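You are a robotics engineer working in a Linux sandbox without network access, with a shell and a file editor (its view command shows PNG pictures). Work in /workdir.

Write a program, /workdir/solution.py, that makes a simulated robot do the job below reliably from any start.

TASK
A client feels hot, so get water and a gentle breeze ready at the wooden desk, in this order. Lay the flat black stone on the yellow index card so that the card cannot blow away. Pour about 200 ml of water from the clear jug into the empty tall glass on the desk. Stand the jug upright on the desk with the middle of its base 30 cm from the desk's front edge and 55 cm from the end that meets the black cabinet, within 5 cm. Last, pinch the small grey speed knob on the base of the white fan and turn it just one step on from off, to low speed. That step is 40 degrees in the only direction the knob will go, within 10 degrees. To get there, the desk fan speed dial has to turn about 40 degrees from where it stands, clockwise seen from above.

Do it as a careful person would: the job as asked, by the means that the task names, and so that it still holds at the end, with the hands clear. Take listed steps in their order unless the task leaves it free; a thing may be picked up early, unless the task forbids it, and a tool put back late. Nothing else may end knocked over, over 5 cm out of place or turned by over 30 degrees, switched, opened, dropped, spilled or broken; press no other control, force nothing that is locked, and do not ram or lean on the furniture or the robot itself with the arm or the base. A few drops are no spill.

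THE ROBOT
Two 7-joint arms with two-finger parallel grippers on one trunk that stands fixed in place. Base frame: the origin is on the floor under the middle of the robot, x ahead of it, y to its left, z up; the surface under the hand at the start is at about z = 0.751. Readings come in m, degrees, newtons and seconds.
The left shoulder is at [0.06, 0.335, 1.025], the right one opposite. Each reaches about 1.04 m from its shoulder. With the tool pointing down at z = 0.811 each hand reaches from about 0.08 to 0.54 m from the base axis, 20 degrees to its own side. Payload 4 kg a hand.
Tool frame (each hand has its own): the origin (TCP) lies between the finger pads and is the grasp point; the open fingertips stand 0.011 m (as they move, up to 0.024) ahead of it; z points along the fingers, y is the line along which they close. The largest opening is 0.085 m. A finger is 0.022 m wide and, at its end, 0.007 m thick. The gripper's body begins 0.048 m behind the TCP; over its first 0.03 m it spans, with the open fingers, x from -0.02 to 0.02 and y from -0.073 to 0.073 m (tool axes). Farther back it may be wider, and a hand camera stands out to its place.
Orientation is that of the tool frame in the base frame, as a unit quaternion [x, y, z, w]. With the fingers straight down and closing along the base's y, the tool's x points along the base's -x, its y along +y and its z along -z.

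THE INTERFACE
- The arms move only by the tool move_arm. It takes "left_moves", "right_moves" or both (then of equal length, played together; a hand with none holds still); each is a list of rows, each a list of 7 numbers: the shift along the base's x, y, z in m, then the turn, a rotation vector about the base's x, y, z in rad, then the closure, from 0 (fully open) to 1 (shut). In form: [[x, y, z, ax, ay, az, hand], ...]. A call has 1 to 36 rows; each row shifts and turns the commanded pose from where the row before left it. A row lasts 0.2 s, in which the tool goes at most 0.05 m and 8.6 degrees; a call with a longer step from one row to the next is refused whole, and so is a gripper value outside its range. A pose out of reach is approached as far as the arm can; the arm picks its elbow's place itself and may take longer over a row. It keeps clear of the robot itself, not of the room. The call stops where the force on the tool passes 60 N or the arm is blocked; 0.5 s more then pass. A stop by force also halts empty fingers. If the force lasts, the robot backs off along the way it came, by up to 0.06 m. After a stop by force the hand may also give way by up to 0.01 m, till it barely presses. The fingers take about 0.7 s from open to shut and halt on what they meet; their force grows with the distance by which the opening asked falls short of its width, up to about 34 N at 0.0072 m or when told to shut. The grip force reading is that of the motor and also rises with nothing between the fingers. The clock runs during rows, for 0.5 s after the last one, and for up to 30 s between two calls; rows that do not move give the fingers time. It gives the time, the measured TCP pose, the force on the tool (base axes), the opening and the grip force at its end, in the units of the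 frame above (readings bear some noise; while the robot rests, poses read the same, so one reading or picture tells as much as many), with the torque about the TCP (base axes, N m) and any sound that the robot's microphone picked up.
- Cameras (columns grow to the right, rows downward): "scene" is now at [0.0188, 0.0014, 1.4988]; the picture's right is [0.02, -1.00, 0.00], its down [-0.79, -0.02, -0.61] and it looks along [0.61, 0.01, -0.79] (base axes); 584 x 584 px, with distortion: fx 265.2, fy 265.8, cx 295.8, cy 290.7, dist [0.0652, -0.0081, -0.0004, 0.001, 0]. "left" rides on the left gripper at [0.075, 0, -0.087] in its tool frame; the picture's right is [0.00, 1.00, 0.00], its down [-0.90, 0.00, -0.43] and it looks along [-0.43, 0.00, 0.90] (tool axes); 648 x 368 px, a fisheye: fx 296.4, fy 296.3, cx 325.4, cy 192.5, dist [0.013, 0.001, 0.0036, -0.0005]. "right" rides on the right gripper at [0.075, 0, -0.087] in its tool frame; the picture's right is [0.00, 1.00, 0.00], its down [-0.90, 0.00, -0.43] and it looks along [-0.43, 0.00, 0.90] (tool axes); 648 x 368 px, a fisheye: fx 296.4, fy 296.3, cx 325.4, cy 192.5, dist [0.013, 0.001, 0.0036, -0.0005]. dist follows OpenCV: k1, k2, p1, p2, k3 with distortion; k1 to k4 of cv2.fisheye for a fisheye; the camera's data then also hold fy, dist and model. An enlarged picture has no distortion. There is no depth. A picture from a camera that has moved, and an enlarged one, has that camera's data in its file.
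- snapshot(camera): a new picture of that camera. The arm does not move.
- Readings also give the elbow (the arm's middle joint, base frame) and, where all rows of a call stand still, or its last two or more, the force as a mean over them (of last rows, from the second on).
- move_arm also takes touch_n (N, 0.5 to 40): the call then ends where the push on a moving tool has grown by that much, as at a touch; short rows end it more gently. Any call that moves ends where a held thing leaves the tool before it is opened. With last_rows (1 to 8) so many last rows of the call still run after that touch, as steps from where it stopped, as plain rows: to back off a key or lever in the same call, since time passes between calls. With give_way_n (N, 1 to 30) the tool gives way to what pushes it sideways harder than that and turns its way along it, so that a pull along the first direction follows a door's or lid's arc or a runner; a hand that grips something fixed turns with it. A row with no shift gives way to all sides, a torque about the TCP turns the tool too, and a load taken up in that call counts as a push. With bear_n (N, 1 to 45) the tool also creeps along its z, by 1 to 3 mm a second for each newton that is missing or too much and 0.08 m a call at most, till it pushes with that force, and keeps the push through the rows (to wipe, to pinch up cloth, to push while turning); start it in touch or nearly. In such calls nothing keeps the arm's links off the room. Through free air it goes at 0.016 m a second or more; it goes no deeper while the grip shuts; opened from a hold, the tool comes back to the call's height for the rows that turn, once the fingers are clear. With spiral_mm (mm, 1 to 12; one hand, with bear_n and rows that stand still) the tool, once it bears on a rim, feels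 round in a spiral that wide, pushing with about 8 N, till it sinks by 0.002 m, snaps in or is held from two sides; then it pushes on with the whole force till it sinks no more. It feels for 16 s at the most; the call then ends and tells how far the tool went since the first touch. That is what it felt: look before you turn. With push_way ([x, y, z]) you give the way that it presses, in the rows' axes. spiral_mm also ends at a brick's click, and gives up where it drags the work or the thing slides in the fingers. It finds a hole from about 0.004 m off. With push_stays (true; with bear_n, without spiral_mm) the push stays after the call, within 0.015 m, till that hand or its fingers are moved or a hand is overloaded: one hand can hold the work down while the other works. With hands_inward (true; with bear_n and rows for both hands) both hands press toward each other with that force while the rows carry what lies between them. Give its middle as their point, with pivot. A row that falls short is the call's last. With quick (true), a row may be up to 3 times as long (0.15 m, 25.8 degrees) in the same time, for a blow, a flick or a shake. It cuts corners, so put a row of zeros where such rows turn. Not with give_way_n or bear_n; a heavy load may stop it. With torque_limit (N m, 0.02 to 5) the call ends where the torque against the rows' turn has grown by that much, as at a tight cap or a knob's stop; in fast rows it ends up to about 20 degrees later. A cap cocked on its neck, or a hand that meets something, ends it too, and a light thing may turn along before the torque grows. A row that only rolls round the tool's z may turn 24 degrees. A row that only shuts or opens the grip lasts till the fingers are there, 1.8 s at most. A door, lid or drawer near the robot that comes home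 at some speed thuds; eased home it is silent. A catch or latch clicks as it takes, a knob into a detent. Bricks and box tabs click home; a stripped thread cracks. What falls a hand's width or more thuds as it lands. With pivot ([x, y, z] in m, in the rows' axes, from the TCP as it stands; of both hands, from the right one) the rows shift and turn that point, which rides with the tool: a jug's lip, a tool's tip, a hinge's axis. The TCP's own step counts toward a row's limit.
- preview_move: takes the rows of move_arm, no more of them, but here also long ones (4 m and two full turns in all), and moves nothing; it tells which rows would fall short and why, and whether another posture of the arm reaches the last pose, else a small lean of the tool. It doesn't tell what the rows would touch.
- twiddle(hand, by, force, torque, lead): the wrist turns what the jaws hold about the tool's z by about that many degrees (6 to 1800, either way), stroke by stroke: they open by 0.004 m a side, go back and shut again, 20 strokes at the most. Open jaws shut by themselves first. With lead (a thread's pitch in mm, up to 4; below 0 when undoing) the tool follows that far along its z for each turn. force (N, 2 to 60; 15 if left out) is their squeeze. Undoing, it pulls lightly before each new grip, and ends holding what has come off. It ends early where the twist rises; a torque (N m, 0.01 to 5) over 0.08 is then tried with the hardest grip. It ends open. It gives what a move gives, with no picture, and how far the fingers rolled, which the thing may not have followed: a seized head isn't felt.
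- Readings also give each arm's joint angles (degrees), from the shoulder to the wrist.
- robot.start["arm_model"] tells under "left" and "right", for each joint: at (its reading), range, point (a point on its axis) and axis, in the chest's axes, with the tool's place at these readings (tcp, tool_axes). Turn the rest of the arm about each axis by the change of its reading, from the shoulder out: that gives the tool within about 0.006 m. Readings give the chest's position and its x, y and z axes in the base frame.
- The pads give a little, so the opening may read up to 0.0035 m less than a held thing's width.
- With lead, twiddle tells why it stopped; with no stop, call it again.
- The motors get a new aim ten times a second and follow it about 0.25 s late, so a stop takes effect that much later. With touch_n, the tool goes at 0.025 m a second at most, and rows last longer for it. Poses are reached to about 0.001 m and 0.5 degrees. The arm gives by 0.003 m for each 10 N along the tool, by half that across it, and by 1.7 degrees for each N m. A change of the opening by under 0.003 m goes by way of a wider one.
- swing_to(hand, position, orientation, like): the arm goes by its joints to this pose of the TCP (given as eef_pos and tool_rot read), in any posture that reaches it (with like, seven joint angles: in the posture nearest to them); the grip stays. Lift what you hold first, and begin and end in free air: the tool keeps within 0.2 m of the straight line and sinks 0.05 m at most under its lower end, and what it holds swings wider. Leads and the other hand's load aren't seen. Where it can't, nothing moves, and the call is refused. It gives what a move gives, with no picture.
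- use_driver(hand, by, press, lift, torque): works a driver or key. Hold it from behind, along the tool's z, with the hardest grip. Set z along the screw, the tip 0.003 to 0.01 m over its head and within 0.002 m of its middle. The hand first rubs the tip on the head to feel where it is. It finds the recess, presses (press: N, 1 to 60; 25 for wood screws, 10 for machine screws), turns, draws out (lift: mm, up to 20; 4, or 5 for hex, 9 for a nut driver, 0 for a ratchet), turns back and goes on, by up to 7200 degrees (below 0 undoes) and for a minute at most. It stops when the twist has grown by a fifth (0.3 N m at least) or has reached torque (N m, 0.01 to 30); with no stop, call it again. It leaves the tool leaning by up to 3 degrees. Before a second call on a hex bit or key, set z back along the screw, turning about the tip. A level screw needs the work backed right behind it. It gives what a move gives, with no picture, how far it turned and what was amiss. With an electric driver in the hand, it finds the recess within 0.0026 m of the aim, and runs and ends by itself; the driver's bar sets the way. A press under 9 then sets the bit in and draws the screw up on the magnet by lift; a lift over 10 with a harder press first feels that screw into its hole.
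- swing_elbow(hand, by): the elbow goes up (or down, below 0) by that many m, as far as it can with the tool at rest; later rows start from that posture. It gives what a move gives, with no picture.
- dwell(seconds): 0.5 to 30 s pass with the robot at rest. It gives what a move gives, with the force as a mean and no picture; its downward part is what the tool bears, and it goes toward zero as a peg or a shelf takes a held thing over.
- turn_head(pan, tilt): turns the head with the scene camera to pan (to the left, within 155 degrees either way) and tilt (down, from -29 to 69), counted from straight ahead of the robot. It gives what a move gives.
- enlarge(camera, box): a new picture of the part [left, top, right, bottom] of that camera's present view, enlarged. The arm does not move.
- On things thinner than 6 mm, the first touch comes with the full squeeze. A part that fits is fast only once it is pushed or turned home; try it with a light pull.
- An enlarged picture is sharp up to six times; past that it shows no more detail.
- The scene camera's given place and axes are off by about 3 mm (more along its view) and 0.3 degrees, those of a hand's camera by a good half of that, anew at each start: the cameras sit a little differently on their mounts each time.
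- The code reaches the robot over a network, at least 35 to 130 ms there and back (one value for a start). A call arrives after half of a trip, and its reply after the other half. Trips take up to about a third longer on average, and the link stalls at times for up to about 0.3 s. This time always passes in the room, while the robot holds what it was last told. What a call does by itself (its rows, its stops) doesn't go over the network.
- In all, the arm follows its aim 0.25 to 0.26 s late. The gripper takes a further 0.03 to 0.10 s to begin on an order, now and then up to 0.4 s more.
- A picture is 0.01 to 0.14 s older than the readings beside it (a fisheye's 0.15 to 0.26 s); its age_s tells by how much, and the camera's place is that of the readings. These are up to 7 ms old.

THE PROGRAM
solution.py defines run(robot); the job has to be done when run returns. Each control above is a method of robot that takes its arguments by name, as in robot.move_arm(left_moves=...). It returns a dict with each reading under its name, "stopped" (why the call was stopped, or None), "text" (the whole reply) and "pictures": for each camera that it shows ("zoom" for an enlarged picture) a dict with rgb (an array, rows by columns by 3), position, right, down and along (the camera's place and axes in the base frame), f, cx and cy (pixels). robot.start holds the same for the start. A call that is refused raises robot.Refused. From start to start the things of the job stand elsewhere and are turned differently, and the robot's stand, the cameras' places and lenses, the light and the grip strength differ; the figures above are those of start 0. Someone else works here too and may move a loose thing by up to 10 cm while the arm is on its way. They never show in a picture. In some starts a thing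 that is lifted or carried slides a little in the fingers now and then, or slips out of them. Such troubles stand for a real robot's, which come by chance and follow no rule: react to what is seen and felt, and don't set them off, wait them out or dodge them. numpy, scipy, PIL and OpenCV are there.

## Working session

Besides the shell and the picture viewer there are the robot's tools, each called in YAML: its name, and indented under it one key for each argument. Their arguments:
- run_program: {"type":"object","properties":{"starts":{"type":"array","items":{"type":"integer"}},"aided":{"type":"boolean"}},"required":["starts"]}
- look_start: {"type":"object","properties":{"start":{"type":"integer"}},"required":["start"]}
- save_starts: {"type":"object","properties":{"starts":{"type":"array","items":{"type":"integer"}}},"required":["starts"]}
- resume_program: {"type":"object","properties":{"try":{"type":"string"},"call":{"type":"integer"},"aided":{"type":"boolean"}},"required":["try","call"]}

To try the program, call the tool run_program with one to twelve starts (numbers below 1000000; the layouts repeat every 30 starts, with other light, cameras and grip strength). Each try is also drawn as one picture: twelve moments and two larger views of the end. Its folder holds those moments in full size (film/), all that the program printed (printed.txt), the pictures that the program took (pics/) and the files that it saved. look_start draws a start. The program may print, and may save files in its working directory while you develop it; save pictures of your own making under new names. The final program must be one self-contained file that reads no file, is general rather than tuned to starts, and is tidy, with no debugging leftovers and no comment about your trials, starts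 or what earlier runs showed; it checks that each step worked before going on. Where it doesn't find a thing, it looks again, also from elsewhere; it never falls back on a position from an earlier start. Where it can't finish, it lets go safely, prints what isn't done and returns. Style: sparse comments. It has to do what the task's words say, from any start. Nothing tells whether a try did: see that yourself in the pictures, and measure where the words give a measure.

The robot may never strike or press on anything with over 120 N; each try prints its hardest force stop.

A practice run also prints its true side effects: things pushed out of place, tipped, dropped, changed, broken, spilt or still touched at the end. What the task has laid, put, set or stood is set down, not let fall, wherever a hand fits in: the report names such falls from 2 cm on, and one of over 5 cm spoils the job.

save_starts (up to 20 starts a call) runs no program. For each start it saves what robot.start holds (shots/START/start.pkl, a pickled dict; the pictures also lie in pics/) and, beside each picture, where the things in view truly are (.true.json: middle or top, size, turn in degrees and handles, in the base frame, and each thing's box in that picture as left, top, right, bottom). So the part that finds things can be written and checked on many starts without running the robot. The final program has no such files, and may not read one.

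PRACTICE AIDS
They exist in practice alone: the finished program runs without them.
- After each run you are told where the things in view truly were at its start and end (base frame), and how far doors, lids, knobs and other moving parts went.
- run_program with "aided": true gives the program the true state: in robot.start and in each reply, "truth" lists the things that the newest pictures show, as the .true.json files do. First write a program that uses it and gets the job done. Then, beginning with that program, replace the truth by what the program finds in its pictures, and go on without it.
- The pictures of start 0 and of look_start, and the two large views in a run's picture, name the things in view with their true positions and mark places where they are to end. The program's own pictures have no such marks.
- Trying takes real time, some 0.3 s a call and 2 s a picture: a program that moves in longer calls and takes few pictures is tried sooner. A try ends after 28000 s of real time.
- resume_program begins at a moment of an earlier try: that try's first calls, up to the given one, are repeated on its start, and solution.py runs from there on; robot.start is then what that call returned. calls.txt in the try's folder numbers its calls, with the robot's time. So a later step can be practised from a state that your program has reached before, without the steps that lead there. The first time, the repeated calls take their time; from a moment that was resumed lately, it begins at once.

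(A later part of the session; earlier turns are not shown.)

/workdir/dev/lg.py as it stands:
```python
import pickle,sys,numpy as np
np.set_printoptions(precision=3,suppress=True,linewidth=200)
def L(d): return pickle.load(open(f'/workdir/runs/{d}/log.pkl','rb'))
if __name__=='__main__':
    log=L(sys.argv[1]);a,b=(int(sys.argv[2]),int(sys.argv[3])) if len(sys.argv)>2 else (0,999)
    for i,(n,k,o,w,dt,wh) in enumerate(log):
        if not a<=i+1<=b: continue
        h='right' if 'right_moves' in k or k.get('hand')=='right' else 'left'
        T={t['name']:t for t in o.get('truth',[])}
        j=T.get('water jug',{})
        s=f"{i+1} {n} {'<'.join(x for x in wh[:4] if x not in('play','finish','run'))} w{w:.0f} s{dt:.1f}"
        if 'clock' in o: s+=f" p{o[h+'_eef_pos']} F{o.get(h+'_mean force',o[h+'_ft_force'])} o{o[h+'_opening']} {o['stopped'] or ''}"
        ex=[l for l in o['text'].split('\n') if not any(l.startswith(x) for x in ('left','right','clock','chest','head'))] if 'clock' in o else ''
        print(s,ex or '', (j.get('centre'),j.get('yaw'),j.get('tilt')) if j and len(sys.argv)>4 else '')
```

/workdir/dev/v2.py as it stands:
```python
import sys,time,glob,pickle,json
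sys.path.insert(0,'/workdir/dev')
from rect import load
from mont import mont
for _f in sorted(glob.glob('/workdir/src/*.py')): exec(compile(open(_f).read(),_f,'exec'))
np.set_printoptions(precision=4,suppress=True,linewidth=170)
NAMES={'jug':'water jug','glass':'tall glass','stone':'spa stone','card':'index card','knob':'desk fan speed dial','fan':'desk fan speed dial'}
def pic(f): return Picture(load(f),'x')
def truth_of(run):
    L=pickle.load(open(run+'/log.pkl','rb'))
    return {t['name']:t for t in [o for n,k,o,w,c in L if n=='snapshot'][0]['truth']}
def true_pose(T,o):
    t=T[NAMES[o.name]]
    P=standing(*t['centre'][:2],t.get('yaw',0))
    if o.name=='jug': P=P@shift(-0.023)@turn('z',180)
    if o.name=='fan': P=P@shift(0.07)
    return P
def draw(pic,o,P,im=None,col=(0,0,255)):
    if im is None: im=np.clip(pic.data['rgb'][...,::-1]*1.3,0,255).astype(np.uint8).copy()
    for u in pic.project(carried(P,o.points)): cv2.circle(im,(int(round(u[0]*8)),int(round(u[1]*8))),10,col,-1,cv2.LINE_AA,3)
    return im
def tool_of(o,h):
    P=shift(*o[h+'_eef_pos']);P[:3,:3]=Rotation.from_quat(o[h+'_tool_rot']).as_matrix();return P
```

```bash
cd /workdir; for s in 31 64 66 73 47 79 72 44 76 48 45 62; do echo "== $s"; grep -n "Trouble" runs/011_start$s/printed.txt; done; cd dev; python inhand.py 011_start48 | cut -c1-150; python lg.py 011_start48 184 199 1 | sed 's/\["stopped in.*"\]//'
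```

```text
== 31
18:Trouble: the left hand met something on its way.
44:Trouble: the jug did not come up with the hand.
== 64
10:Trouble: the left arm was stopped: stopped in row 4 (left hand): the held thing left the tool; the commanded pose is now the measured one.
== 66
10:Trouble: the left arm was stopped: stopped in row 4 (left hand): the held thing left the tool; the commanded pose is now the measured one.
23:Trouble: the left hand met something on its way.
28:Trouble: the left hand met something on its way.
33:Trouble: the left hand met something on its way.
== 73
== 47
== 79
== 72
28:Trouble: the jug's spout is out of sight.
37:Trouble: the jug's spout is out of sight.
46:Trouble: the jug's spout is out of sight.
55:Trouble: the jug's spout is out of sight.
== 44
== 76
10:Trouble: the left fingers shut to 43 mm.
16:Trouble: the left arm was stopped: stopped in row 35 (left hand): the held thing left the tool; the commanded pose is now the measured one.
== 48
18:Trouble: the left hand met something on its way.
23:Trouble: the left hand met something on its way.
28:Trouble: the left hand met something on its way.
33:Trouble: the left hand met something on its way.
38:Trouble: the left hand met something on its way.
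43:Trouble: the left hand met something on its way.
67:Trouble: the left arm was stopped: stopped in row 9 (left hand): the held thing left the tool; the commanded pose is now the measured one.
== 45
== 62
011_start48
 115 pinch      o9.5 tool-rot [0. 0. 0.] tcp in jug [ 24.  39. 189.] lean fwd/side [-0. -1.] foot 0 F2.4 T [-0.01 -0.18 -0.14] g25.0
 116 take       o7.8 tool-rot [-2.  8. -5.] tcp in jug [ 23.  40. 190.] lean fwd/side [-6. -9.] foot -2 F-3.0 T [-0.31  0.09 -0.29] g24.8
 117 take       o8.7 tool-rot [5. 7. 7.] tcp in jug [ 24.  42. 191.] lean fwd/side [-9. -2.] foot 30 F-14.8 T [ 0.65 -0.22  0.34] g26.4
 118 holds      o8.7 tool-rot [5. 8. 7.] tcp in jug [ 22.  41. 192.] lean fwd/side [-9. -3.] foot 30 F-16.1 T [ 0.63 -0.14  0.32] g26.3
 119 carry      o8.7 tool-rot [6. 7. 8.] tcp in jug [ 23.  43. 192.] lean fwd/side [-9. -2.] foot 29 F-14.9 T [ 0.58 -0.2   0.32] g26.1
 120 carry      o9.3 tool-rot [5. 7. 7.] tcp in jug [ 23.  42. 192.] lean fwd/side [-9. -2.] foot 29 F-15.6 T [ 0.63 -0.22  0.35] g25.8
 121 set_down   o9.1 tool-rot [6. 7. 8.] tcp in jug [ 23.  44. 191.] lean fwd/side [-9. -1.] foot -1 F-13.1 T [ 0.6  -0.12  0.31] g26.1
 122 set_down   o6.5 tool-rot [4. 6. 2.] tcp in jug [ 22.  43. 192.] lean fwd/side [-8. -0.] foot -1 F-13.5 T [ 0.49 -0.27  0.34] g26.0
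 123 set_down   o6.6 tool-rot [2. 8. 1.] tcp in jug [ 23.  39. 193.] lean fwd/side [-9. -2.] foot -1 F-9.7 T [ 0.45 -0.3   0.29] g25.7
 124 set_down   o6.6 tool-rot [3. 7. 1.] tcp in jug [ 23.  41. 193.] lean fwd/side [-8. -1.] foot -1 F-5.5 T [ 0.46 -0.33  0.29] g25.8
 125 set_down   o6.6 tool-rot [2. 7. 1.] tcp in jug [ 22.  40. 193.] lean fwd/side [-8. -2.] foot -1 F0.1 T [ 0.41 -0.38  0.27] g26.0
 139 pinch      o15.1 tool-rot [0. 0. 0.] tcp in jug [-102.   -6.  131.] lean fwd/side [0. 0.] foot -0 F-0.1 T [ 0.05  0.01 -0.25] g25.7
 140 take       o15.1 tool-rot [1. 0. 1.] tcp in jug [-102.   -6.  132.] lean fwd/side [ 2. -0.] foot 0 F-9.7 T [ 0.06 -0.05  0.35] g26.1
 141 take       o21.2 tool-rot [ 7. -3. 14.] tcp in jug [-102.   -7.  133.] lean fwd/side [27. -3.] foot 39 F-15.2 T [ 0.37 -0.09  0.85] g25.8
 142 holds      o21.2 tool-rot [ 7. -2. 14.] tcp in jug [-102.   -7.  133.] lean fwd/side [27. -3.] foot 39 F-15.3 T [ 0.31 -0.02  0.83] g25.5
 143 fill       o22.4 tool-rot [ 13. -10.  10.] tcp in jug [-105.  -14.  138.] lean fwd/side [27. -9.] foot 41 F-16.1 T [ 0.27 -0.14  0.78] g25.3
 144 fill       o22.4 tool-rot [ 13. -10.  11.] tcp in jug [-105.  -14.  138.] lean fwd/side [27. -9.] foot 47 F-15.4 T [ 0.29 -0.1   0.84] g25.7
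 146 fill       o15.7 tool-rot [ 8. -8. -7.] tcp in jug [-105.  -14.  142.] lean fwd/side [45. -2.] foot 69 F-14.9 T [-0.03 -0.17  0.35] g25.5
 147 fill       o14.5 tool-rot [  8. -10.  -9.] tcp in jug [-105.  -15.  142.] lean fwd/side [51. -3.] foot 64 F-15.0 T [-0.07 -0.11  0.16] g25.9
 153 tilt_by    o14.5 tool-rot [  8. -10. -10.] tcp in jug [-105.  -15.  141.] lean fwd/side [56. -2.] foot 59 F-14.9 T [-0.1  -0.08  0.04] g25.7
 159 tilt_by    o14.5 tool-rot [  8.  -9. -10.] tcp in jug [-105.  -14.  141.] lean fwd/side [61. -0.] foot 73 F-15.5 T [-0.11 -0.1  -0.08] g25.8
 165 tilt_by    o14.5 tool-rot [  8. -11. -10.] tcp in jug [-105.  -15.  142.] lean fwd/side [65. -3.] foot 91 F-15.2 T [-0.13 -0.01 -0.15] g25.9
 171 tilt_by    o14.5 tool-rot [  8. -10. -10.] tcp in jug [-106.  -15.  142.] lean fwd/side [70. -1.] foot 108 F-14.3 T [-0.25  0.   -0.25] g25.7
 177 tilt_by    o14.5 tool-rot [  8.  -8. -10.] tcp in jug [-105.  -14.  142.] lean fwd/side [71. -1.] foot 111 F-13.4 T [-0.24  0.04 -0.31] g25.8
 179 tilt_by    o14.5 tool-rot [  8.  -9. -10.] tcp in jug [-105.  -14.  143.] lean fwd/side [71. -1.] foot 112 F-13.8 T [-0.23 -0.01 -0.34] g25.7
 181 tilt_by    o14.5 tool-rot [  8.  -9. -10.] tcp in jug [-106.  -14.  142.] lean fwd/side [64. -1.] foot 94 F-14.3 T [-0.24 -0.05 -0.26] g25.5
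 183 holds      o14.5 tool-rot [  8. -11. -10.] tcp in jug [-106.  -15.  141.] lean fwd/side [64. -1.] foot 95 F-13.7 T [-0.22 -0.03 -0.11] g25.4
 184 fill       o14.5 tool-rot [  8.  -9. -10.] tcp in jug [-105.  -14.  142.] lean fwd/side [57. -0.] foot 84 F-12.5 T [-0.16 -0.1  -0.01] g26.2
 185 fill       o14.5 tool-rot [  8.  -9. -10.] tcp in jug [-105.  -14.  143.] lean fwd/side [48. -0.] foot 77 F-13.1 T [-0.09 -0.16  0.19] g25.8
 186 fill       o18.3 tool-rot [  9. -13.   1.] tcp in jug [-105.  -14.  139.] lean fwd/side [23. -3.] foot 63 F-13.6 T [ 0.11 -0.26  0.82] g26.2
 187 holds      o18.3 tool-rot [  9. -12.   2.] tcp in jug [-105.  -14.  140.] lean fwd/side [24. -2.] foot 62 F-12.3 T [ 0.12 -0.25  0.79] g25.3
 188 carry      o22.8 tool-rot [ 11. -16.  13.] tcp in jug [-104.  -13.  137.] lean fwd/side [10. -5.] foot 23 F-13.6 T [ 0.18 -0.18  1.12] g26.4
 189 set_down   o22.8 tool-rot [ 11. -16.  12.] tcp in jug [-103.  -13.  137.] lean fwd/side [ 9. -4.] foot -0 F-12.2 T [ 0.12 -0.21  0.96] g26.0
 190 set_down   o17.4 tool-rot [ 10. -18.  -1.] tcp in jug [-104.  -13.  139.] lean fwd/side [10. -7.] foot -2 F-3.5 T [ 0.08 -0.05  0.52] g25.4
 191 set_down   o17.4 tool-rot [ 10. -18.  -1.] tcp in jug [-105.  -13.  139.] lean fwd/side [10. -7.] foot -2 F-2.5 T [ 0.07 -0.06  0.45] g25.7
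184 move_arm go<fill<pour w10 s1.7 p[0.5982, -0.1288, 1.0491] F[-0.1, 0.4, -12.5] o0.0145   ([0.596, -0.148, 0.96], 38.0, 57)
185 move_arm go<fill<pour w4 s2.2 p[0.6166, -0.1134, 1.0444] F[-1.1, 0.4, -13.1] o0.0145   ([0.604, -0.141, 0.958], 38.0, 48)
186 move_arm go<fill<pour w10 s5.8 p[0.6532, -0.0824, 1.0074] F[-0.4, -0.6, -13.6] o0.0183   ([0.612, -0.129, 0.943], 37.0, 24)
187 move_arm open<holds<pour w1 s0.8 p[0.6532, -0.0824, 1.0073] F[-0.38, -0.08, -13.21] o0.0183   ([0.612, -0.129, 0.942], 37.0, 24)
188 move_arm go<carry<pour w7 s5.0 p[0.6026, 0.1178, 0.9392] F[-0.5, -0.7, -13.6] o0.0228   ([0.549, 0.066, 0.892], 36.0, 11)
189 move_arm go<set_down<pour w5 s2.9 p[0.6036, 0.1183, 0.9133] F[-0.8, 0.2, -12.2] o0.0228 stopped in row 11 (left hand): the force on the tool changed by as much as was asked; the commanded pose now lies on the row's line, as far along as the tool got  ([0.55, 0.066, 0.868], 36.0, 10)
190 move_arm go<set_down<pour w5 s2.6 p[0.6039, 0.1178, 0.9171] F[3.0, 2.9, -3.5] o0.0174   ([0.551, 0.065, 0.868], 38.0, 12)
191 move_arm go<set_down<pour w2 s1.3 p[0.604, 0.118, 0.917] F[2.9, 3.1, -2.5] o0.0174   ([0.551, 0.065, 0.868], 38.0, 12)
192 move_arm open<let_go<set_down w3 s2.1 p[0.6064, 0.1191, 0.9188] F[1.89, 1.3, -2.98] o0.0387   ([0.555, 0.078, 0.861], 34.0, 4)
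193 move_arm go<let_go<set_down w5 s2.4 p[0.5519, 0.1982, 0.9257] F[0.3, -1.6, -9.1] o0.0385   ([0.527, 0.136, 0.861], 66.0, 4)
194 move_arm go<set_down<pour w5 s3.2 p[0.5525, 0.2006, 1.0247] F[-1.1, -1.0, -13.0] o0.0399   ([0.529, 0.159, 0.95], 62.0, 21)
195 move_arm go<park<clear w2 s1.3 p[0.5519, 0.2032, 1.0783] F[0.6, -0.1, -13.8] o0.0399   ([0.528, 0.162, 1.003], 62.0, 21)
196 move_arm go<swing<park w15 s2.5 p[0.4758, 0.2875, 1.1223] F[-0.5, -0.3, 0.0] o0.0387 stopped in row 9 (left hand): the held thing left the tool; the commanded pose is now the measured one ['heard: thud', 'stopped in row 9 (left hand): the held thing left the tool; the commanded pose is now the measured one'] ([0.617, 0.299, 0.828], 62.0, 94)
197 move_arm go<park<clear w23 s1.0 p[0.4761, 0.2875, 1.1199] F[-0.41, -0.24, 0.24] o0.0387   ([0.651, 0.346, 0.798], 71.0, 94)
198 swing_to swing<park<clear w77 s14.8 p[0.2993, 0.49, 1.2104] F[0.1, 0.2, -0.9] o0.0387   ([0.651, 0.346, 0.798], 71.0, 94)
```

View /workdir/runs/011_start48/film.png

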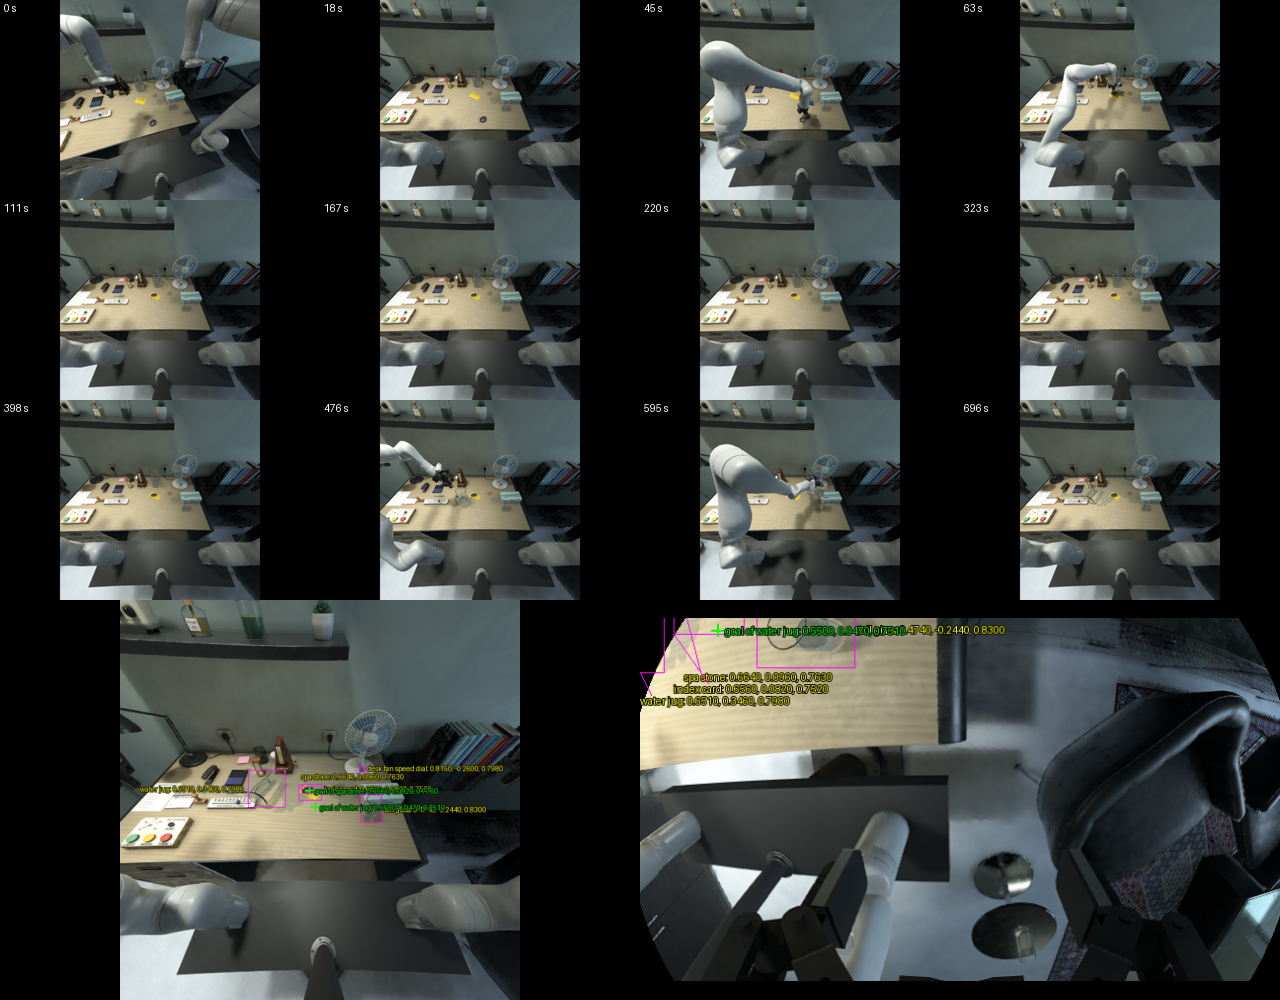

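```bash
cd /workdir/dev; python inhand.py 011_start{64,73,76,62,47,31} | grep -v "tilt_by\|holds" | cut -c1-135 | sed 's/tool-rot//; s/tcp in jug//; s/lean fwd.side//'
```

```text
011_start64
  62 pinch      o11.8  [0. 0. 0.]  [ -9.  43. 197.]  [ 0. -0.] foot -0 F3.6 T [ 0.06 -0.49  0.3 ] g42.0
  63 take       o5.2  [-2. 30.  2.]  [ -5.  46. 200.]  [31. -5.] foot -3 F-3.0 T [-0.06  0.32  0.17] g41
  64 take       o5.2  [-4. 29. -1.]  [ -5.  49. 199.]  [28. -6.] foot 33 F-13.8 T [-0.62 -0.96 -0.43] g4
  66 carry      o5.9  [-2. 28.  1.]  [ -5.  45. 200.]  [27. -9.] foot 37 F-15.0 T [-0.56 -1.06 -0.47] g4
  67 set_down   o5.9  [-3. 28. -0.]  [ -6.  47. 199.]  [28. -7.] foot -3 F-15.0 T [-0.59 -0.92 -0.44] g4
  68 set_down   o5.1  [-1. 27.  2.]  [ -4.  43. 201.]  [27. -7.] foot -2 F-8.3 T [ 0.18 -0.75  0.05] g41
  69 set_down   o5.1  [-2. 27.  2.]  [ -4.  45. 200.]  [27. -6.] foot -2 F-2.3 T [ 0.27 -0.65  0.09] g41
  82 pinch      o7.5  [0. 0. 0.]  [ 27. -37. 185.]  [0. 0.] foot -0 F0.2 T [-0.05 -0.03 -0.06] g42.9
  83 take       o7.5  [-2. -2. -1.]  [ 27. -33. 186.]  [-1.  1.] foot -0 F-14.1 T [ 0.63 -0.1   0.35] g4
  84 take       o7.5  [ 0. -0.  0.]  [ 27. -36. 184.]  [2. 4.] foot 44 F-15.8 T [ 0.79 -0.13  0.44] g43.
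  86 carry      o7.5  [0. 0. 0.]  [ 27. -37. 185.]  [3. 4.] foot 42 F-15.2 T [ 0.78 -0.12  0.46] g42.3
  87 set_down   o7.5  [1. 0. 1.]  [ 27. -37. 185.]  [3. 4.] foot -1 F-11.7 T [ 0.7  -0.    0.37] g43.1
  88 set_down   o7.5  [0. 0. 1.]  [ 27. -36. 185.]  [-0.  0.] foot -0 F-11.3 T [0.41 0.01 0.25] g43.1
  89 set_down   o7.5  [0. 0. 0.]  [ 26. -36. 185.]  [-0. -0.] foot -0 F-4.8 T [ 0.41 -0.05  0.22] g42.9
  90 set_down   o7.5  [0. 0. 0.]  [ 27. -37. 185.]  [-0. -0.] foot -0 F2.1 T [ 0.43 -0.01  0.22] g43.3
 104 pinch      o14.8  [0. 0. 0.]  [-102.   -1.  130.]  [-0. -0.] foot -0 F0.3 T [-0.08  0.04 -0.33] g43
 105 take       o14.8  [ 1. -1.  1.]  [-102.   -2.  130.]  [ 2. -1.] foot 0 F-8.9 T [0.07 0.03 0.15] g42
 106 take       o16.9  [ 3. -0.  8.]  [-101.   -2.  130.]  [20. -1.] foot 122 F-15.4 T [0.39 0.   1.  ] 
 108 fill       o16.9  [4. 0. 8.]  [-102.   -2.  129.]  [22. -1.] foot 119 F-15.4 T [ 0.4  -0.04  0.98] 
 110 fill       o15.0  [4. 0. 1.]  [-102.   -2.  129.]  [51.  2.] foot 118 F-15.7 T [ 0.03 -0.08  0.27] 
 111 fill       o15.0  [ 4. -1.  1.]  [-102.   -3.  129.]  [59.  1.] foot 120 F-16.2 T [ 0.02 -0.05  0.1
 140 fill       o15.0  [4. 0. 0.]  [-102.   -2.  129.]  [57. -1.] foot 122 F-13.8 T [ 0.04 -0.02  0.11] 
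 141 fill       o15.0  [4. 1. 1.]  [-102.   -2.  129.]  [49.  0.] foot 122 F-13.8 T [ 0.1  -0.01  0.31] 
 142 fill       o15.2  [ 4. -2.  3.]  [-102.   -3.  128.]  [14. -2.] foot 142 F-13.4 T [ 0.37 -0.11  0.9
 144 carry      o17.0  [ 4. -3. 10.]  [-101.   -2.  128.]  [-4. -1.] foot 123 F-14.3 T [ 0.39 -0.04  1.2
 145 set_down   o17.6  [ 4. -2. 10.]  [-101.   -2.  128.]  [-4. -1.] foot -0 F-9.8 T [0.35 0.04 1.19] g4
 146 set_down   o15.0  [ 0. -1.  4.]  [-101.   -2.  127.]  [ 0. -0.] foot -0 F-4.0 T [-0.12  0.1   0.06]
 147 set_down   o15.0  [ 0. -1.  4.]  [-101.   -2.  127.]  [ 0. -0.] foot -0 F0.5 T [-0.18 -0.12  0.01] 
011_start73
  69 pinch      o9.9  [0. 0. 0.]  [ 11.  44. 199.]  [-1. -1.] foot 0 F4.4 T [-0.04 -0.27 -0.25] g20.7
  70 take       o9.9  [-0.  0. -0.]  [ 10.  43. 199.]  [-0. -1.] foot 0 F1.6 T [-0.07 -0.35 -0.25] g20.6
  71 take       o10.3  [11.  7.  5.]  [ 12.  46. 203.]  [-9.  4.] foot 17 F-14.5 T [ 0.36 -0.1   0.38] g
  73 carry      o10.9  [11.  6.  6.]  [ 12.  46. 203.]  [-9.  5.] foot 20 F-14.2 T [ 0.35 -0.35  0.31] g
  74 carry      o10.9  [12.  6.  6.]  [ 11.  48. 204.]  [-8.  6.] foot 18 F-16.1 T [ 0.36 -0.16  0.34] g
  75 set_down   o10.9  [11.  7.  6.]  [ 13.  46. 203.]  [-9.  5.] foot -1 F-13.3 T [ 0.35 -0.13  0.29] g
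  76 set_down   o8.9  [8. 6. 0.]  [ 13.  44. 204.]  [-8.  4.] foot -1 F-11.3 T [ 0.23 -0.33  0.22] g20.6
  77 set_down   o8.9  [8. 6. 0.]  [ 13.  44. 204.]  [-8.  4.] foot -1 F-6.5 T [ 0.21 -0.37  0.3 ] g21.1
  78 set_down   o8.9  [8. 6. 0.]  [ 13.  44. 204.]  [-8.  4.] foot -1 F-2.1 T [ 0.21 -0.34  0.26] g21.0
  91 pinch      o10.8  [0. 0. 0.]  [ -8. -43. 186.]  [-0. -0.] foot -0 F1.4 T [-0.03 -0.17  0.16] g20.7
  92 take       o9.9  [2. 0. 2.]  [ -8. -38. 189.]  [-1.  2.] foot -1 F-12.1 T [-0.12 -0.16 -0.15] g20.3
  93 take       o9.3  [-9.  9. -1.]  [ -7. -46. 192.]  [-8. -6.] foot 24 F-14.8 T [-0.47 -0.12 -0.24] g2
  95 carry      o9.6  [-11.  10.  -2.]  [ -6. -47. 193.]  [-8. -7.] foot 25 F-15.4 T [-0.48 -0.18 -0.25]
  96 set_down   o9.1  [-11.  10.  -2.]  [ -6. -48. 193.]  [-9. -7.] foot -2 F-11.7 T [-0.51 -0.16 -0.25]
  97 set_down   o7.2  [-9. 10.  4.]  [ -6. -46. 194.]  [-8. -7.] foot -2 F-8.9 T [-0.14 -0.43 -0.13] g20
  98 set_down   o7.2  [-7.  9.  4.]  [ -6. -45. 194.]  [-8. -6.] foot -1 F-7.0 T [-0.23 -0.27 -0.1 ] g20
  99 set_down   o7.2  [-7.  9.  4.]  [ -6. -45. 194.]  [-8. -5.] foot -1 F-1.7 T [-0.2  -0.34 -0.12] g20
 113 pinch      o15.5  [0. 0. 0.]  [-102.   -1.  131.]  [0. 0.] foot -0 F0.2 T [-0.18  0.02 -0.2 ] g21.0
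 114 take       o15.3  [1. 1. 0.]  [-101.   -1.  130.]  [2. 1.] foot -1 F-10.3 T [0.18 0.09 0.06] g20.7
 115 take       o21.8  [ 5. -3. 14.]  [-101.   -1.  132.]  [25. -5.] foot 41 F-15.3 T [0.58 0.14 0.79] g
 117 fill       o22.4  [ 6. -5. 15.]  [-102.   -7.  135.]  [27. -6.] foot 51 F-15.5 T [0.48 0.13 0.73] g
 118 fill       o22.4  [ 6. -5. 15.]  [-102.   -5.  135.]  [27. -6.] foot 51 F-14.7 T [0.5  0.08 0.69] g
 120 fill       o15.5  [ 1. -2. -2.]  [-103.   -7.  137.]  [47. -1.] foot 75 F-16.3 T [ 0.13 -0.04  0.32
 121 fill       o15.0  [ 1. -1. -2.]  [-103.   -7.  138.]  [55. -0.] foot 81 F-16.3 T [-0.03 -0.05  0.14
 154 fill       o15.2  [ 0.  0. -3.]  [-102.   -6.  138.]  [57.  3.] foot 89 F-12.6 T [-0.12 -0.1   0.04
 155 fill       o15.2  [ 1. -1. -3.]  [-103.   -6.  138.]  [49.  2.] foot 82 F-12.6 T [ 0.06 -0.13  0.2 
 156 fill       o19.2  [ 3. -5.  8.]  [-102.   -7.  137.]  [23. -3.] foot 64 F-12.4 T [0.42 0.02 0.67] g
 158 carry      o23.7  [ 4. -7. 18.]  [-102.   -7.  135.]  [ 7. -4.] foot 26 F-11.3 T [0.57 0.19 0.98] g
 159 set_down   o23.7  [ 5. -8. 18.]  [-102.   -8.  135.]  [ 6. -5.] foot -1 F-11.5 T [0.43 0.16 0.84] g
 160 set_down   o16.9  [-2. -7.  9.]  [-101.   -8.  134.]  [ 8. -5.] foot -1 F-4.7 T [0.12 0.06 0.28] g2
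 161 set_down   o16.9  [-2. -8.  9.]  [-102.   -8.  133.]  [ 7. -5.] foot -1 F-3.2 T [0.12 0.06 0.27] g2
 162 set_down   o16.9  [-2. -7.  9.]  [-101.   -7.  134.]  [ 7. -4.] foot -1 F-2.2 T [0.13 0.06 0.28] g2
011_start76
  28 clear      o36.1  [0. 0. 0.]  [-594.  153.   36.]  [ 0. -0.] foot -0 F14.4 T [-0.38 -0.01  0.16] g3
  45 carry      o0.0  [0. 0. 0.]  [-387.  171.   64.]  [ 0. -0.] foot -0 F0.0 T [-0.   -0.01 -0.03] g26.
  62 take       o31.0  [0. 0. 0.]  [-403.  158.   42.]  [ 0. -0.] foot -0 F14.8 T [ 0.31 -0.06 -0.08] g3
  63 take       o12.8  [ 1. -0. -0.]  [-403.  159.   65.]  [ 0. -0.] foot -0 F0.6 T [ 0.08 -0.   -0.01] 
  65 carry      o12.2  [-19.  -1. -55.]  [-180.  186.   67.]  [ 0. -0.] foot -0 F4.1 T [0.08 0.04 0.  ] 
  67 carry      o12.2  [-16.  -1. -45.]  [-95. 148.  69.]  [ 0. -0.] foot -0 F6.1 T [0.04 0.05 0.01] g38
  69 carry      o12.1  [-14.  -1. -39.]  [-89. 180.  69.]  [ 0. -0.] foot -0 F4.1 T [ 0.23  0.04 -0.04] 
  71 lay_stone  o11.7  [-13.  -0. -39.]  [-95. 153.  70.]  [ 0. -0.] foot -0 F7.1 T [-0.08 -0.05 -0.01] 
  72 set_down   o11.7  [-13.  -0. -39.]  [-95. 153.  70.]  [ 0. -0.] foot -0 F0.5 T [-0.01 -0.01  0.  ] 
  73 set_down   o11.7  [-13.  -0. -39.]  [-98. 150.  70.]  [ 0. -0.] foot -0 F0.9 T [-0.1  -0.01 -0.04] 
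  88 pinch      o9.7  [0. 0. 0.]  [ 12.  43. 187.]  [0. 0.] foot -0 F1.2 T [ 0.06 -0.06 -0.08] g39.5
  89 take       o4.8  [ 3. 33. -6.]  [ 15.  44. 192.]  [-31.  -6.] foot -5 F-10.8 T [ 0.39 -0.28  0.21] 
  90 take       o5.3  [ 7. 25.  1.]  [ 11.  49. 190.]  [-24.  -4.] foot 31 F-15.1 T [ 0.66 -0.72  0.33] 
  92 carry      o5.6  [ 5. 22.  1.]  [ 11.  46. 195.]  [-21.  -5.] foot 28 F-14.4 T [ 0.65 -0.58  0.31] 
  93 set_down   o5.6  [ 4. 22.  1.]  [ 12.  45. 195.]  [-21.  -6.] foot -3 F-12.0 T [ 0.72 -0.39  0.32] 
  94 set_down   o4.9  [ 4. 21. -3.]  [ 11.  47. 193.]  [-21.  -3.] foot -3 F-10.8 T [ 0.14 -0.32  0.06] 
  95 set_down   o4.8  [ 4. 21. -3.]  [ 10.  47. 194.]  [-21.  -3.] foot -3 F-6.0 T [ 0.14 -0.21  0.09] g
  96 set_down   o4.8  [ 3. 21. -3.]  [ 11.  46. 194.]  [-21.  -4.] foot -3 F-2.3 T [ 0.14 -0.25  0.04] g
 109 pinch      o10.0  [0. 0. 0.]  [ -6. -44. 186.]  [ 0. -0.] foot -0 F0.3 T [-0.01 -0.08  0.14] g38.2
 110 take       o9.6  [-0.  1.  0.]  [ -6. -43. 186.]  [ 0. -1.] foot -0 F-13.1 T [ 0.01 -0.11 -0.12] g3
 111 take       o7.4  [-5.  6.  3.]  [ -6. -46. 189.]  [-6.  2.] foot 38 F-14.7 T [-0.66 -0.09 -0.38] g3
 113 carry      o7.3  [-4.  6.  2.]  [ -7. -43. 195.]  [-6.  2.] foot 32 F-15.5 T [-0.6  -0.08 -0.35] g3
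 114 set_down   o7.3  [-5.  6.  1.]  [ -7. -45. 194.]  [-6.  1.] foot -1 F-11.8 T [-0.56 -0.03 -0.28] g3
 115 set_down   o6.8  [-5.  7.  3.]  [ -6. -46. 193.]  [-6. -2.] foot -2 F-8.4 T [ 0.06 -0.45  0.06] g38
 116 set_down   o6.8  [-5.  7.  4.]  [ -7. -45. 193.]  [-6. -2.] foot -1 F-3.2 T [ 0.08 -0.6   0.04] g38
 117 set_down   o6.8  [-5.  7.  4.]  [ -7. -45. 193.]  [-6. -2.] foot -1 F2.6 T [ 0.17 -0.57  0.08] g39.
 131 pinch      o14.8  [0. 0. 0.]  [-102.    1.  129.]  [0. 0.] foot -0 F-0.4 T [-0.07 -0.01 -0.3 ] g38.
 132 take       o14.8  [ 1. -1.  0.]  [-101.    1.  130.]  [ 2. -2.] foot -1 F-10.8 T [ 0.19 -0.    0.47
 133 take       o17.9  [ 5. -1.  9.]  [-101.   -2.  129.]  [22. -2.] foot 50 F-15.9 T [0.33 0.02 0.99] g
 135 fill       o17.9  [ 5. -1. 10.]  [-101.   -1.  129.]  [23. -1.] foot 68 F-15.0 T [ 0.32 -0.05  0.96
 136 fill       o17.9  [ 5. -4.  9.]  [-101.   -2.  130.]  [23. -4.] foot 65 F-15.0 T [0.34 0.02 0.95] g
 138 fill       o14.9  [ 4. -3.  1.]  [-102.   -1.  129.]  [51. -1.] foot 81 F-14.7 T [ 0.09 -0.03  0.32
 139 fill       o14.9  [ 4. -3.  0.]  [-102.   -1.  129.]  [59. -0.] foot 88 F-15.6 T [ 0.01 -0.02  0.08
 167 fill       o14.9  [ 4. -1. -0.]  [-102.   -2.  129.]  [58. -2.] foot 90 F-12.6 T [ 0.01  0.03 -0.07
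 168 fill       o14.9  [ 4. -2.  0.]  [-102.   -1.  129.]  [49. -1.] foot 84 F-12.5 T [ 0.12 -0.02  0.26
 169 fill       o15.5  [ 6. -5.  3.]  [-102.   -4.  130.]  [17. -3.] foot 79 F-13.8 T [ 0.33 -0.06  0.99
 171 carry      o17.4  [ 6. -6. 10.]  [-102.   -4.  129.]  [-2. -2.] foot 49 F-13.4 T [ 0.33 -0.06  1.18
 172 set_down   o18.0  [ 9. -8. 12.]  [-102.   -5.  127.]  [ 0. -4.] foot -1 F-12.4 T [ 0.29 -0.02  1.1 
 173 set_down   o14.6  [ 4. -5.  4.]  [-101.   -5.  127.]  [ 2. -2.] foot -1 F-2.1 T [-0.24  0.09 -0.17]
011_start62
  49 pinch      o11.5  [0. 0. 0.]  [-27. -35. 185.]  [-1. -1.] foot -1 F1.6 T [ 0.11 -0.22  0.2 ] g31.0
  50 take       o6.0  [ 0. 15.  6.]  [-29. -34. 184.]  [-14.  -8.] foot -2 F-6.1 T [0.13 0.1  0.2 ] g31.
  51 take       o6.0  [-0. 14.  4.]  [-29. -33. 185.]  [-15.  -5.] foot 36 F-15.4 T [-0.66 -0.45 -0.36] 
  53 carry      o6.0  [-0. 14.  4.]  [-29. -33. 185.]  [-15.  -5.] foot 41 F-14.2 T [-0.71 -0.39 -0.34] 
  54 set_down   o6.0  [-2. 15.  2.]  [-29. -36. 184.]  [-15.  -7.] foot -2 F-11.1 T [-0.59 -0.43 -0.3 ] 
  55 set_down   o5.8  [-2. 15.  4.]  [-30. -36. 184.]  [-13. -10.] foot -3 F-7.5 T [ 0.07 -0.51  0.01] g
  56 set_down   o5.8  [-1. 15.  4.]  [-31. -36. 185.]  [-13.  -9.] foot -3 F-2.5 T [ 0.19 -0.38  0.07] g
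  69 pinch      o11.1  [0. 0. 0.]  [ -8. -44. 184.]  [-1. -1.] foot 0 F2.2 T [ 0.05 -0.18  0.15] g31.0
  70 take       o10.4  [-0.  0. -0.]  [ -9. -43. 186.]  [-1. -2.] foot -1 F-11.3 T [ 0.02 -0.24 -0.04] g
  71 take       o7.6  [-3.  4.  6.]  [ -8. -43. 189.]  [-6.  4.] foot 38 F-14.5 T [-0.67 -0.08 -0.41] g3
  73 carry      o7.6  [-4.  5.  5.]  [ -8. -45. 188.]  [-7.  3.] foot 40 F-15.4 T [-0.69 -0.12 -0.39] g3
  74 set_down   o7.6  [-5.  5.  5.]  [ -7. -46. 187.]  [-7.  2.] foot -1 F-10.1 T [-0.62 -0.16 -0.37] g3
  75 set_down   o7.3  [-3.  5.  6.]  [ -7. -43. 188.]  [-6.  0.] foot -1 F-7.8 T [ 0.07 -0.26  0.09] g31
  76 set_down   o7.3  [-3.  4.  6.]  [ -8. -44. 188.]  [-5.  0.] foot -1 F-2.9 T [ 0.12 -0.35  0.11] g31
  90 pinch      o14.8  [0. 0. 0.]  [-102.    1.  130.]  [ 0. -0.] foot -0 F-1.1 T [ 0.    0.06 -0.32] g3
  91 take       o14.8  [1. 0. 0.]  [-102.    0.  130.]  [2. 0.] foot 0 F-11.3 T [ 0.22 -0.03  0.68] g31.
  92 take       o19.0  [ 4. -1. 10.]  [-101.    1.  131.]  [23. -1.] foot 48 F-16.1 T [0.36 0.01 0.91] g
  94 fill       o19.3  [ 4. -2. 11.]  [-101.    0.  131.]  [24. -2.] foot 60 F-14.8 T [0.31 0.13 0.85] g
  95 fill       o19.3  [ 5. -2. 11.]  [-101.    0.  131.]  [24. -2.] foot 62 F-15.0 T [0.23 0.03 0.81] g
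  97 fill       o15.0  [ 4. -3. -1.]  [-102.    0.  131.]  [49. -0.] foot 80 F-16.1 T [ 0.07 -0.01  0.37
  98 fill       o15.0  [ 3. -1. -1.]  [-103.    0.  131.]  [57.  1.] foot 86 F-15.0 T [ 0.   -0.04  0.1 
 128 fill       o15.0  [ 3. -2. -2.]  [-102.   -0.  131.]  [58.  1.] foot 87 F-13.1 T [ 0.   -0.04  0.13
 129 fill       o15.0  [ 3. -2. -2.]  [-102.    0.  131.]  [49.  1.] foot 79 F-13.9 T [ 0.07 -0.03  0.32
 130 fill       o16.3  [ 5. -5.  3.]  [-102.   -0.  132.]  [18. -2.] foot 70 F-12.2 T [ 0.3  -0.05  0.91
 132 carry      o20.1  [ 7. -5. 12.]  [-102.    0.  132.]  [ 1. -3.] foot 37 F-12.8 T [ 0.36 -0.    1.18
 133 set_down   o19.5  [ 7. -6. 11.]  [-101.   -0.  132.]  [ 0. -3.] foot -0 F-11.4 T [0.34 0.1  1.1 ] g
 134 set_down   o15.1  [ 3. -4.  1.]  [-102.   -0.  130.]  [ 2. -2.] foot 0 F-7.4 T [-0.01  0.11  0.38] 
 135 set_down   o14.7  [ 3. -4.  1.]  [-102.   -0.  130.]  [ 2. -2.] foot -1 F-4.2 T [-0.01  0.1   0.34]
 136 set_down   o14.7  [ 3. -5.  0.]  [-102.   -0.  130.]  [ 1. -3.] foot -0 F-2.5 T [0.01 0.11 0.34] g3
011_start47
  68 pinch      o9.8  [0. 0. 0.]  [-25.  35. 186.]  [-0. -1.] foot 0 F2.3 T [ 0.18 -0.28  0.27] g30.1
  69 take       o5.9  [-2. 20.  2.]  [-24.  39. 188.]  [ 16. -13.] foot -2 F-1.8 T [0.43 0.17 0.3 ] g30.
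  70 take       o5.6  [-3. 21. -2.]  [-25.  38. 189.]  [ 15. -13.] foot 30 F-14.5 T [-0.62 -0.67 -0.27] 
  72 carry      o5.6  [-4. 19. -3.]  [-25.  39. 190.]  [ 14. -12.] foot 33 F-15.1 T [-0.67 -0.65 -0.3 ] 
  73 set_down   o5.6  [-3. 18. -2.]  [-24.  39. 190.]  [ 14. -13.] foot -2 F-13.5 T [-0.67 -0.57 -0.24] 
  74 set_down   o5.4  [-2. 17. -0.]  [-24.  39. 190.]  [ 15. -10.] foot -2 F-6.7 T [ 0.16 -0.61  0.09] g
  75 set_down   o5.4  [-3. 17. -1.]  [-24.  39. 189.]  [ 15. -10.] foot -2 F-1.7 T [ 0.25 -0.44  0.14] g
  88 pinch      o10.0  [0. 0. 0.]  [-27. -33. 185.]  [0. 0.] foot -0 F3.3 T [-0.14 -0.38 -0.22] g30.6
  89 take       o9.1  [-0.  2. -1.]  [-27. -32. 187.]  [2. 1.] foot -1 F-12.7 T [ 0.29 -0.27  0.11] g30.
  90 take       o9.1  [ 1.  1. -1.]  [-28. -34. 186.]  [-1.  5.] foot 42 F-15.3 T [ 0.56 -0.09  0.29] g3
  92 carry      o9.1  [ 2.  2. -1.]  [-28. -34. 187.]  [-0.  5.] foot 42 F-15.5 T [ 0.65 -0.16  0.39] g3
  93 set_down   o9.1  [ 2.  2. -1.]  [-28. -34. 186.]  [-1.  5.] foot -0 F-12.0 T [ 0.61 -0.05  0.33] g3
  94 set_down   o9.0  [ 2.  2. -2.]  [-28. -35. 186.]  [1. 1.] foot 0 F-8.4 T [ 0.03 -0.44 -0.07] g30.5
  95 set_down   o9.0  [ 1.  2. -2.]  [-27. -34. 186.]  [1. 2.] foot 1 F-4.5 T [ 0.08 -0.58 -0.07] g30.4
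  96 set_down   o9.0  [ 1.  2. -2.]  [-27. -34. 186.]  [1. 2.] foot 1 F1.5 T [ 0.03 -0.63 -0.05] g30.8
 110 pinch      o15.3  [0. 0. 0.]  [-102.   -0.  129.]  [ 0. -0.] foot -0 F1.3 T [-0.04  0.   -0.28] g30
 111 take       o14.7  [ 0. -0.  2.]  [-102.   -1.  129.]  [ 3. -1.] foot -1 F-10.6 T [ 0.1  -0.02  0.37
 112 take       o19.8  [ 4. -1. 12.]  [-101.   -1.  131.]  [24. -1.] foot 44 F-16.0 T [0.32 0.04 0.93] g
 114 fill       o19.8  [ 5. -3. 11.]  [-102.   -1.  131.]  [25. -3.] foot 59 F-14.7 T [0.31 0.01 0.89] g
 116 fill       o14.9  [ 3. -3. -1.]  [-102.   -1.  130.]  [49. -0.] foot 80 F-15.2 T [ 0.11 -0.03  0.34
 117 fill       o14.9  [ 2. -1. -1.]  [-102.   -1.  131.]  [57.  2.] foot 86 F-15.8 T [ 0.01 -0.02  0.18
 147 fill       o14.9  [ 3. -4. -2.]  [-102.   -1.  131.]  [58. -1.] foot 92 F-12.6 T [-0.1  -0.02  0.05
 148 fill       o14.9  [ 3. -2. -2.]  [-102.   -1.  132.]  [49.  0.] foot 85 F-13.2 T [ 0.08 -0.02  0.27
 149 fill       o17.1  [ 5. -7.  5.]  [-101.   -1.  132.]  [21. -3.] foot 71 F-14.2 T [ 0.21 -0.03  0.85
 151 carry      o20.8  [ 7. -9. 14.]  [-101.   -1.  131.]  [ 5. -4.] foot 35 F-13.1 T [ 0.28 -0.04  1.16
 152 set_down   o20.5  [ 7. -8. 14.]  [-101.   -1.  131.]  [ 4. -3.] foot -0 F-13.1 T [0.31 0.02 1.12] g
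 153 set_down   o15.7  [ 5. -8.  3.]  [-102.   -1.  129.]  [ 5. -5.] foot -0 F-8.0 T [-0.    0.05  0.46]
 154 set_down   o15.7  [ 4. -6.  4.]  [-102.   -1.  129.]  [ 5. -2.] foot -1 F-4.9 T [-0.01  0.12  0.46]
 155 set_down   o15.7  [ 5. -8.  2.]  [-102.   -1.  129.]  [ 4. -4.] foot -0 F-2.9 T [-0.06  0.11  0.45]
 169 pinch      o8.4  [0. 0. 0.]  [ 27. -35. 184.]  [-1.  2.] foot -1 F2.4 T [-0.2   0.   -0.02] g30.7
 170 take       o8.3  [-1. -1. -0.]  [ 28. -34. 184.]  [-3.  1.] foot 2 F-13.0 T [ 0.5  -0.1   0.28] g31
 171 take       o8.3  [1. 1. 1.]  [ 27. -37. 184.]  [2. 5.] foot 45 F-12.8 T [ 0.66 -0.07  0.37] g30.6
 173 carry      o8.3  [ 1. -0. -0.]  [ 27. -36. 184.]  [1. 6.] foot 46 F-12.1 T [ 0.68 -0.3   0.47] g30.
 174 set_down   o8.3  [1. 0. 0.]  [ 27. -36. 185.]  [2. 6.] foot -1 F-8.9 T [0.47 0.12 0.3 ] g30.9
 175 set_down   o8.0  [1. 0. 0.]  [ 27. -37. 184.]  [-1.  1.] foot 1 F-7.5 T [0.15 0.25 0.07] g30.1
 176 set_down   o8.0  [ 1. -0. -0.]  [ 27. -36. 184.]  [-1.  2.] foot 0 F-2.7 T [-0.05  0.14  0.09] g31.
 189 pinch      o9.9  [0. 0. 0.]  [-11.  42. 183.]  [ 2. -1.] foot 0 F1.5 T [ 0.11 -0.17  0.25] g30.7
 190 take       o8.7  [-2.  2.  1.]  [-11.  43. 183.]  [4. 1.] foot 1 F-12.4 T [-0.44 -0.19 -0.22] g30.5
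 191 take       o8.7  [-2.  2.  1.]  [-12.  42. 185.]  [ 3. -6.] foot 43 F-13.0 T [-0.58 -0.21 -0.32] g3
 193 carry      o8.7  [-2.  2.  2.]  [-11.  43. 184.]  [ 2. -7.] foot 45 F-13.8 T [-0.61 -0.2  -0.29] g3
 194 set_down   o8.7  [-2.  2.  1.]  [-11.  43. 183.]  [ 2. -7.] foot -0 F-11.0 T [-0.5  -0.1  -0.26] g3
 195 set_down   o8.7  [-2.  2.  2.]  [-12.  44. 184.]  [ 4. -1.] foot -0 F-5.2 T [ 0.13 -0.49  0.24] g30
 196 set_down   o8.7  [-3.  2.  2.]  [-12.  43. 183.]  [ 4. -1.] foot -0 F-1.1 T [ 0.24 -0.65  0.27] g30
011_start31
  60 pinch      o11.7  [0. 0. 0.]  [-15. -43. 199.]  [-0. -1.] foot -1 F3.6 T [ 0.12 -0.29  0.36] g37.1
  61 take       o4.7  [-5. 39.  6.]  [-11. -46. 207.]  [-37. -12.] foot -5 F-3.3 T [-0.34 -0.38 -0.26] g
  62 take       o7.7  [-6. 19. -4.]  [-19. -44. 209.]  [-17. -10.] foot 10 F-14.8 T [-0.43 -0.89 -0.37] 
  64 carry      o7.7  [-6. 19. -5.]  [-20. -46. 209.]  [-17. -10.] foot 14 F-15.5 T [-0.49 -0.62 -0.37] 
  65 set_down   o7.7  [-5. 18. -4.]  [-19. -43. 209.]  [-18.  -9.] foot -3 F-10.5 T [-0.47 -0.44 -0.39] 
  66 set_down   o5.9  [-3. 19. -1.]  [-19. -44. 209.]  [-17. -11.] foot -3 F-6.8 T [-0.4  -0.37 -0.32] g
  67 set_down   o5.9  [-2. 18.  0.]  [-19. -42. 210.]  [-17.  -9.] foot -3 F-4.6 T [-0.44 -0.42 -0.35] g
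  68 set_down   o5.9  [-3. 18. -0.]  [-19. -45. 209.]  [-17. -11.] foot -3 F-0.5 T [-0.42 -0.3  -0.36] g
  82 pinch      o15.7  [0. 0. 0.]  [-101.   16.  132.]  [-2. -6.] foot -2 F0.2 T [ 0.11  0.07 -0.17] g32
  83 take       o17.7  [ 4. -1.  0.]  [-100.   17.  133.]  [ 0. -7.] foot -0 F-10.2 T [ 0.21 -0.05  0.37
  84 take       o23.0  [ 6. -7. 14.]  [-100.   18.  133.]  [ 24. -10.] foot 46 F-16.2 T [0.37 0.39 0.96]
  86 fill       o23.0  [ 6. -5. 14.]  [-100.   19.  132.]  [26. -8.] foot 62 F-14.4 T [0.32 0.42 0.83] g
  87 fill       o23.0  [ 7. -5. 14.]  [-100.   19.  132.]  [25. -8.] foot 62 F-15.0 T [0.33 0.38 0.89] g
  89 fill       o17.3  [ 9. -2.  2.]  [-100.   18.  132.]  [50.  3.] foot 79 F-15.8 T [0.18 0.12 0.3 ] g
  90 fill       o17.3  [ 9. -4.  1.]  [-100.   18.  133.]  [58.  4.] foot 88 F-16.4 T [0.14 0.1  0.24] g
 121 fill       o16.6  [11. -2. -1.]  [-99.  18. 133.]  [58.  0.] foot 98 F-13.1 T [0.21 0.1  0.08] g29.
 122 fill       o16.6  [11. -3. -0.]  [-100.   19.  133.]  [49. -1.] foot 92 F-13.4 T [0.22 0.12 0.29] g
 123 fill       o19.5  [10. -7.  7.]  [-99.  19. 133.]  [20. -5.] foot 76 F-13.0 T [0.23 0.18 0.9 ] g28.
 125 carry      o23.4  [  7. -12.  16.]  [-100.   21.  136.]  [ 3. -7.] foot 37 F-13.3 T [0.13 0.24 1.21
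 126 set_down   o23.4  [  5. -13.  16.]  [-100.   21.  136.]  [ 2. -8.] foot -1 F-13.1 T [0.08 0.27 1.23
 127 set_down   o16.5  [-2. -6.  8.]  [-103.   23.  133.]  [ 5. -3.] foot -1 F-8.9 T [0.2  0.41 0.68] g2
 128 set_down   o16.2  [-3. -6.  7.]  [-104.   22.  132.]  [ 5. -4.] foot -0 F-6.3 T [0.13 0.3  0.66] g3
 129 set_down   o15.2  [-3. -6.  7.]  [-103.   22.  132.]  [ 4. -3.] foot -0 F-5.0 T [0.03 0.34 0.57] g2
 130 set_down   o14.6  [-4. -5.  6.]  [-104.   22.  132.]  [ 3. -3.] foot -1 F-6.1 T [0.09 0.35 0.56] g3
 131 set_down   o14.1  [-5. -4.  6.]  [-104.   22.  131.]  [ 2. -1.] foot 0 F-6.1 T [0.1  0.23 0.59] g30
 132 set_down   o14.2  [-5. -3.  5.]  [-104.   22.  131.]  [ 2. -1.] foot 0 F-6.0 T [-0.01  0.31  0.52] 
 133 set_down   o14.2  [-5. -4.  5.]  [-104.   22.  132.]  [ 1. -1.] foot -1 F-3.3 T [0.01 0.33 0.41] g3
 134 set_down   o14.2  [-5. -4.  5.]  [-104.   22.  131.]  [ 1. -1.] foot 1 F-0.7 T [-0.06  0.21  0.22] 
 148 pinch      o9.9  [0. 0. 0.]  [  7.  44. 185.]  [ 1. -1.] foot -0 F2.1 T [ 0.11 -0.19  0.27] g36.4
 149 take       o9.3  [-0. -0. -0.]  [  8.  43. 184.]  [0. 1.] foot 3 F-13.5 T [-0.48 -0.09 -0.28] g36.6
 150 take       o5.5  [-10.  -3.   8.]  [  9.  47. 225.]  [-3. -1.] foot -1 F-3.6 T [-0.15 -0.13 -0.15] 
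 153 clear      o5.3  [-10.  -2.   7.]  [  9.  50. 224.]  [-2. -0.] foot -0 F-0.6 T [-0.12  0.09 -0.18] 
 166 pinch      o9.5  [0. 0. 0.]  [  8.  44. 186.]  [ 0. -0.] foot -0 F2.2 T [ 0.05 -0.08  0.07] g37.3
 167 take       o9.6  [ 0. -0. -0.]  [  9.  43. 186.]  [-0.  1.] foot 1 F-13.6 T [-0.48 -0.07 -0.3 ] g37
 168 take       o9.6  [ 0. -0. -1.]  [ 10.  43. 186.]  [ 1. -5.] foot 43 F-11.8 T [-0.51 -0.13 -0.29] g3
 170 carry      o9.6  [-1.  1. -1.]  [  8.  44. 187.]  [ 2. -5.] foot 42 F-13.8 T [-0.7  -0.06 -0.35] g3
 171 set_down   o7.6  [-1.  1.  0.]  [  9.  43. 192.]  [ 1. -5.] foot -1 F-12.8 T [-0.63 -0.1  -0.33] g3
 172 set_down   o7.6  [-2.  1.  0.]  [  9.  44. 191.]  [1. 1.] foot -0 F-8.4 T [ 0.01 -0.33  0.1 ] g36.7
 173 set_down   o7.6  [-2.  1.  1.]  [  9.  44. 191.]  [1. 1.] foot -0 F-4.4 T [ 0.09 -0.37  0.16] g36.8
 174 set_down   o7.6  [-2.  1.  1.]  [ 10.  44. 191.]  [1. 1.] foot -0 F1.2 T [ 0.12 -0.48  0.18] g36.4
```

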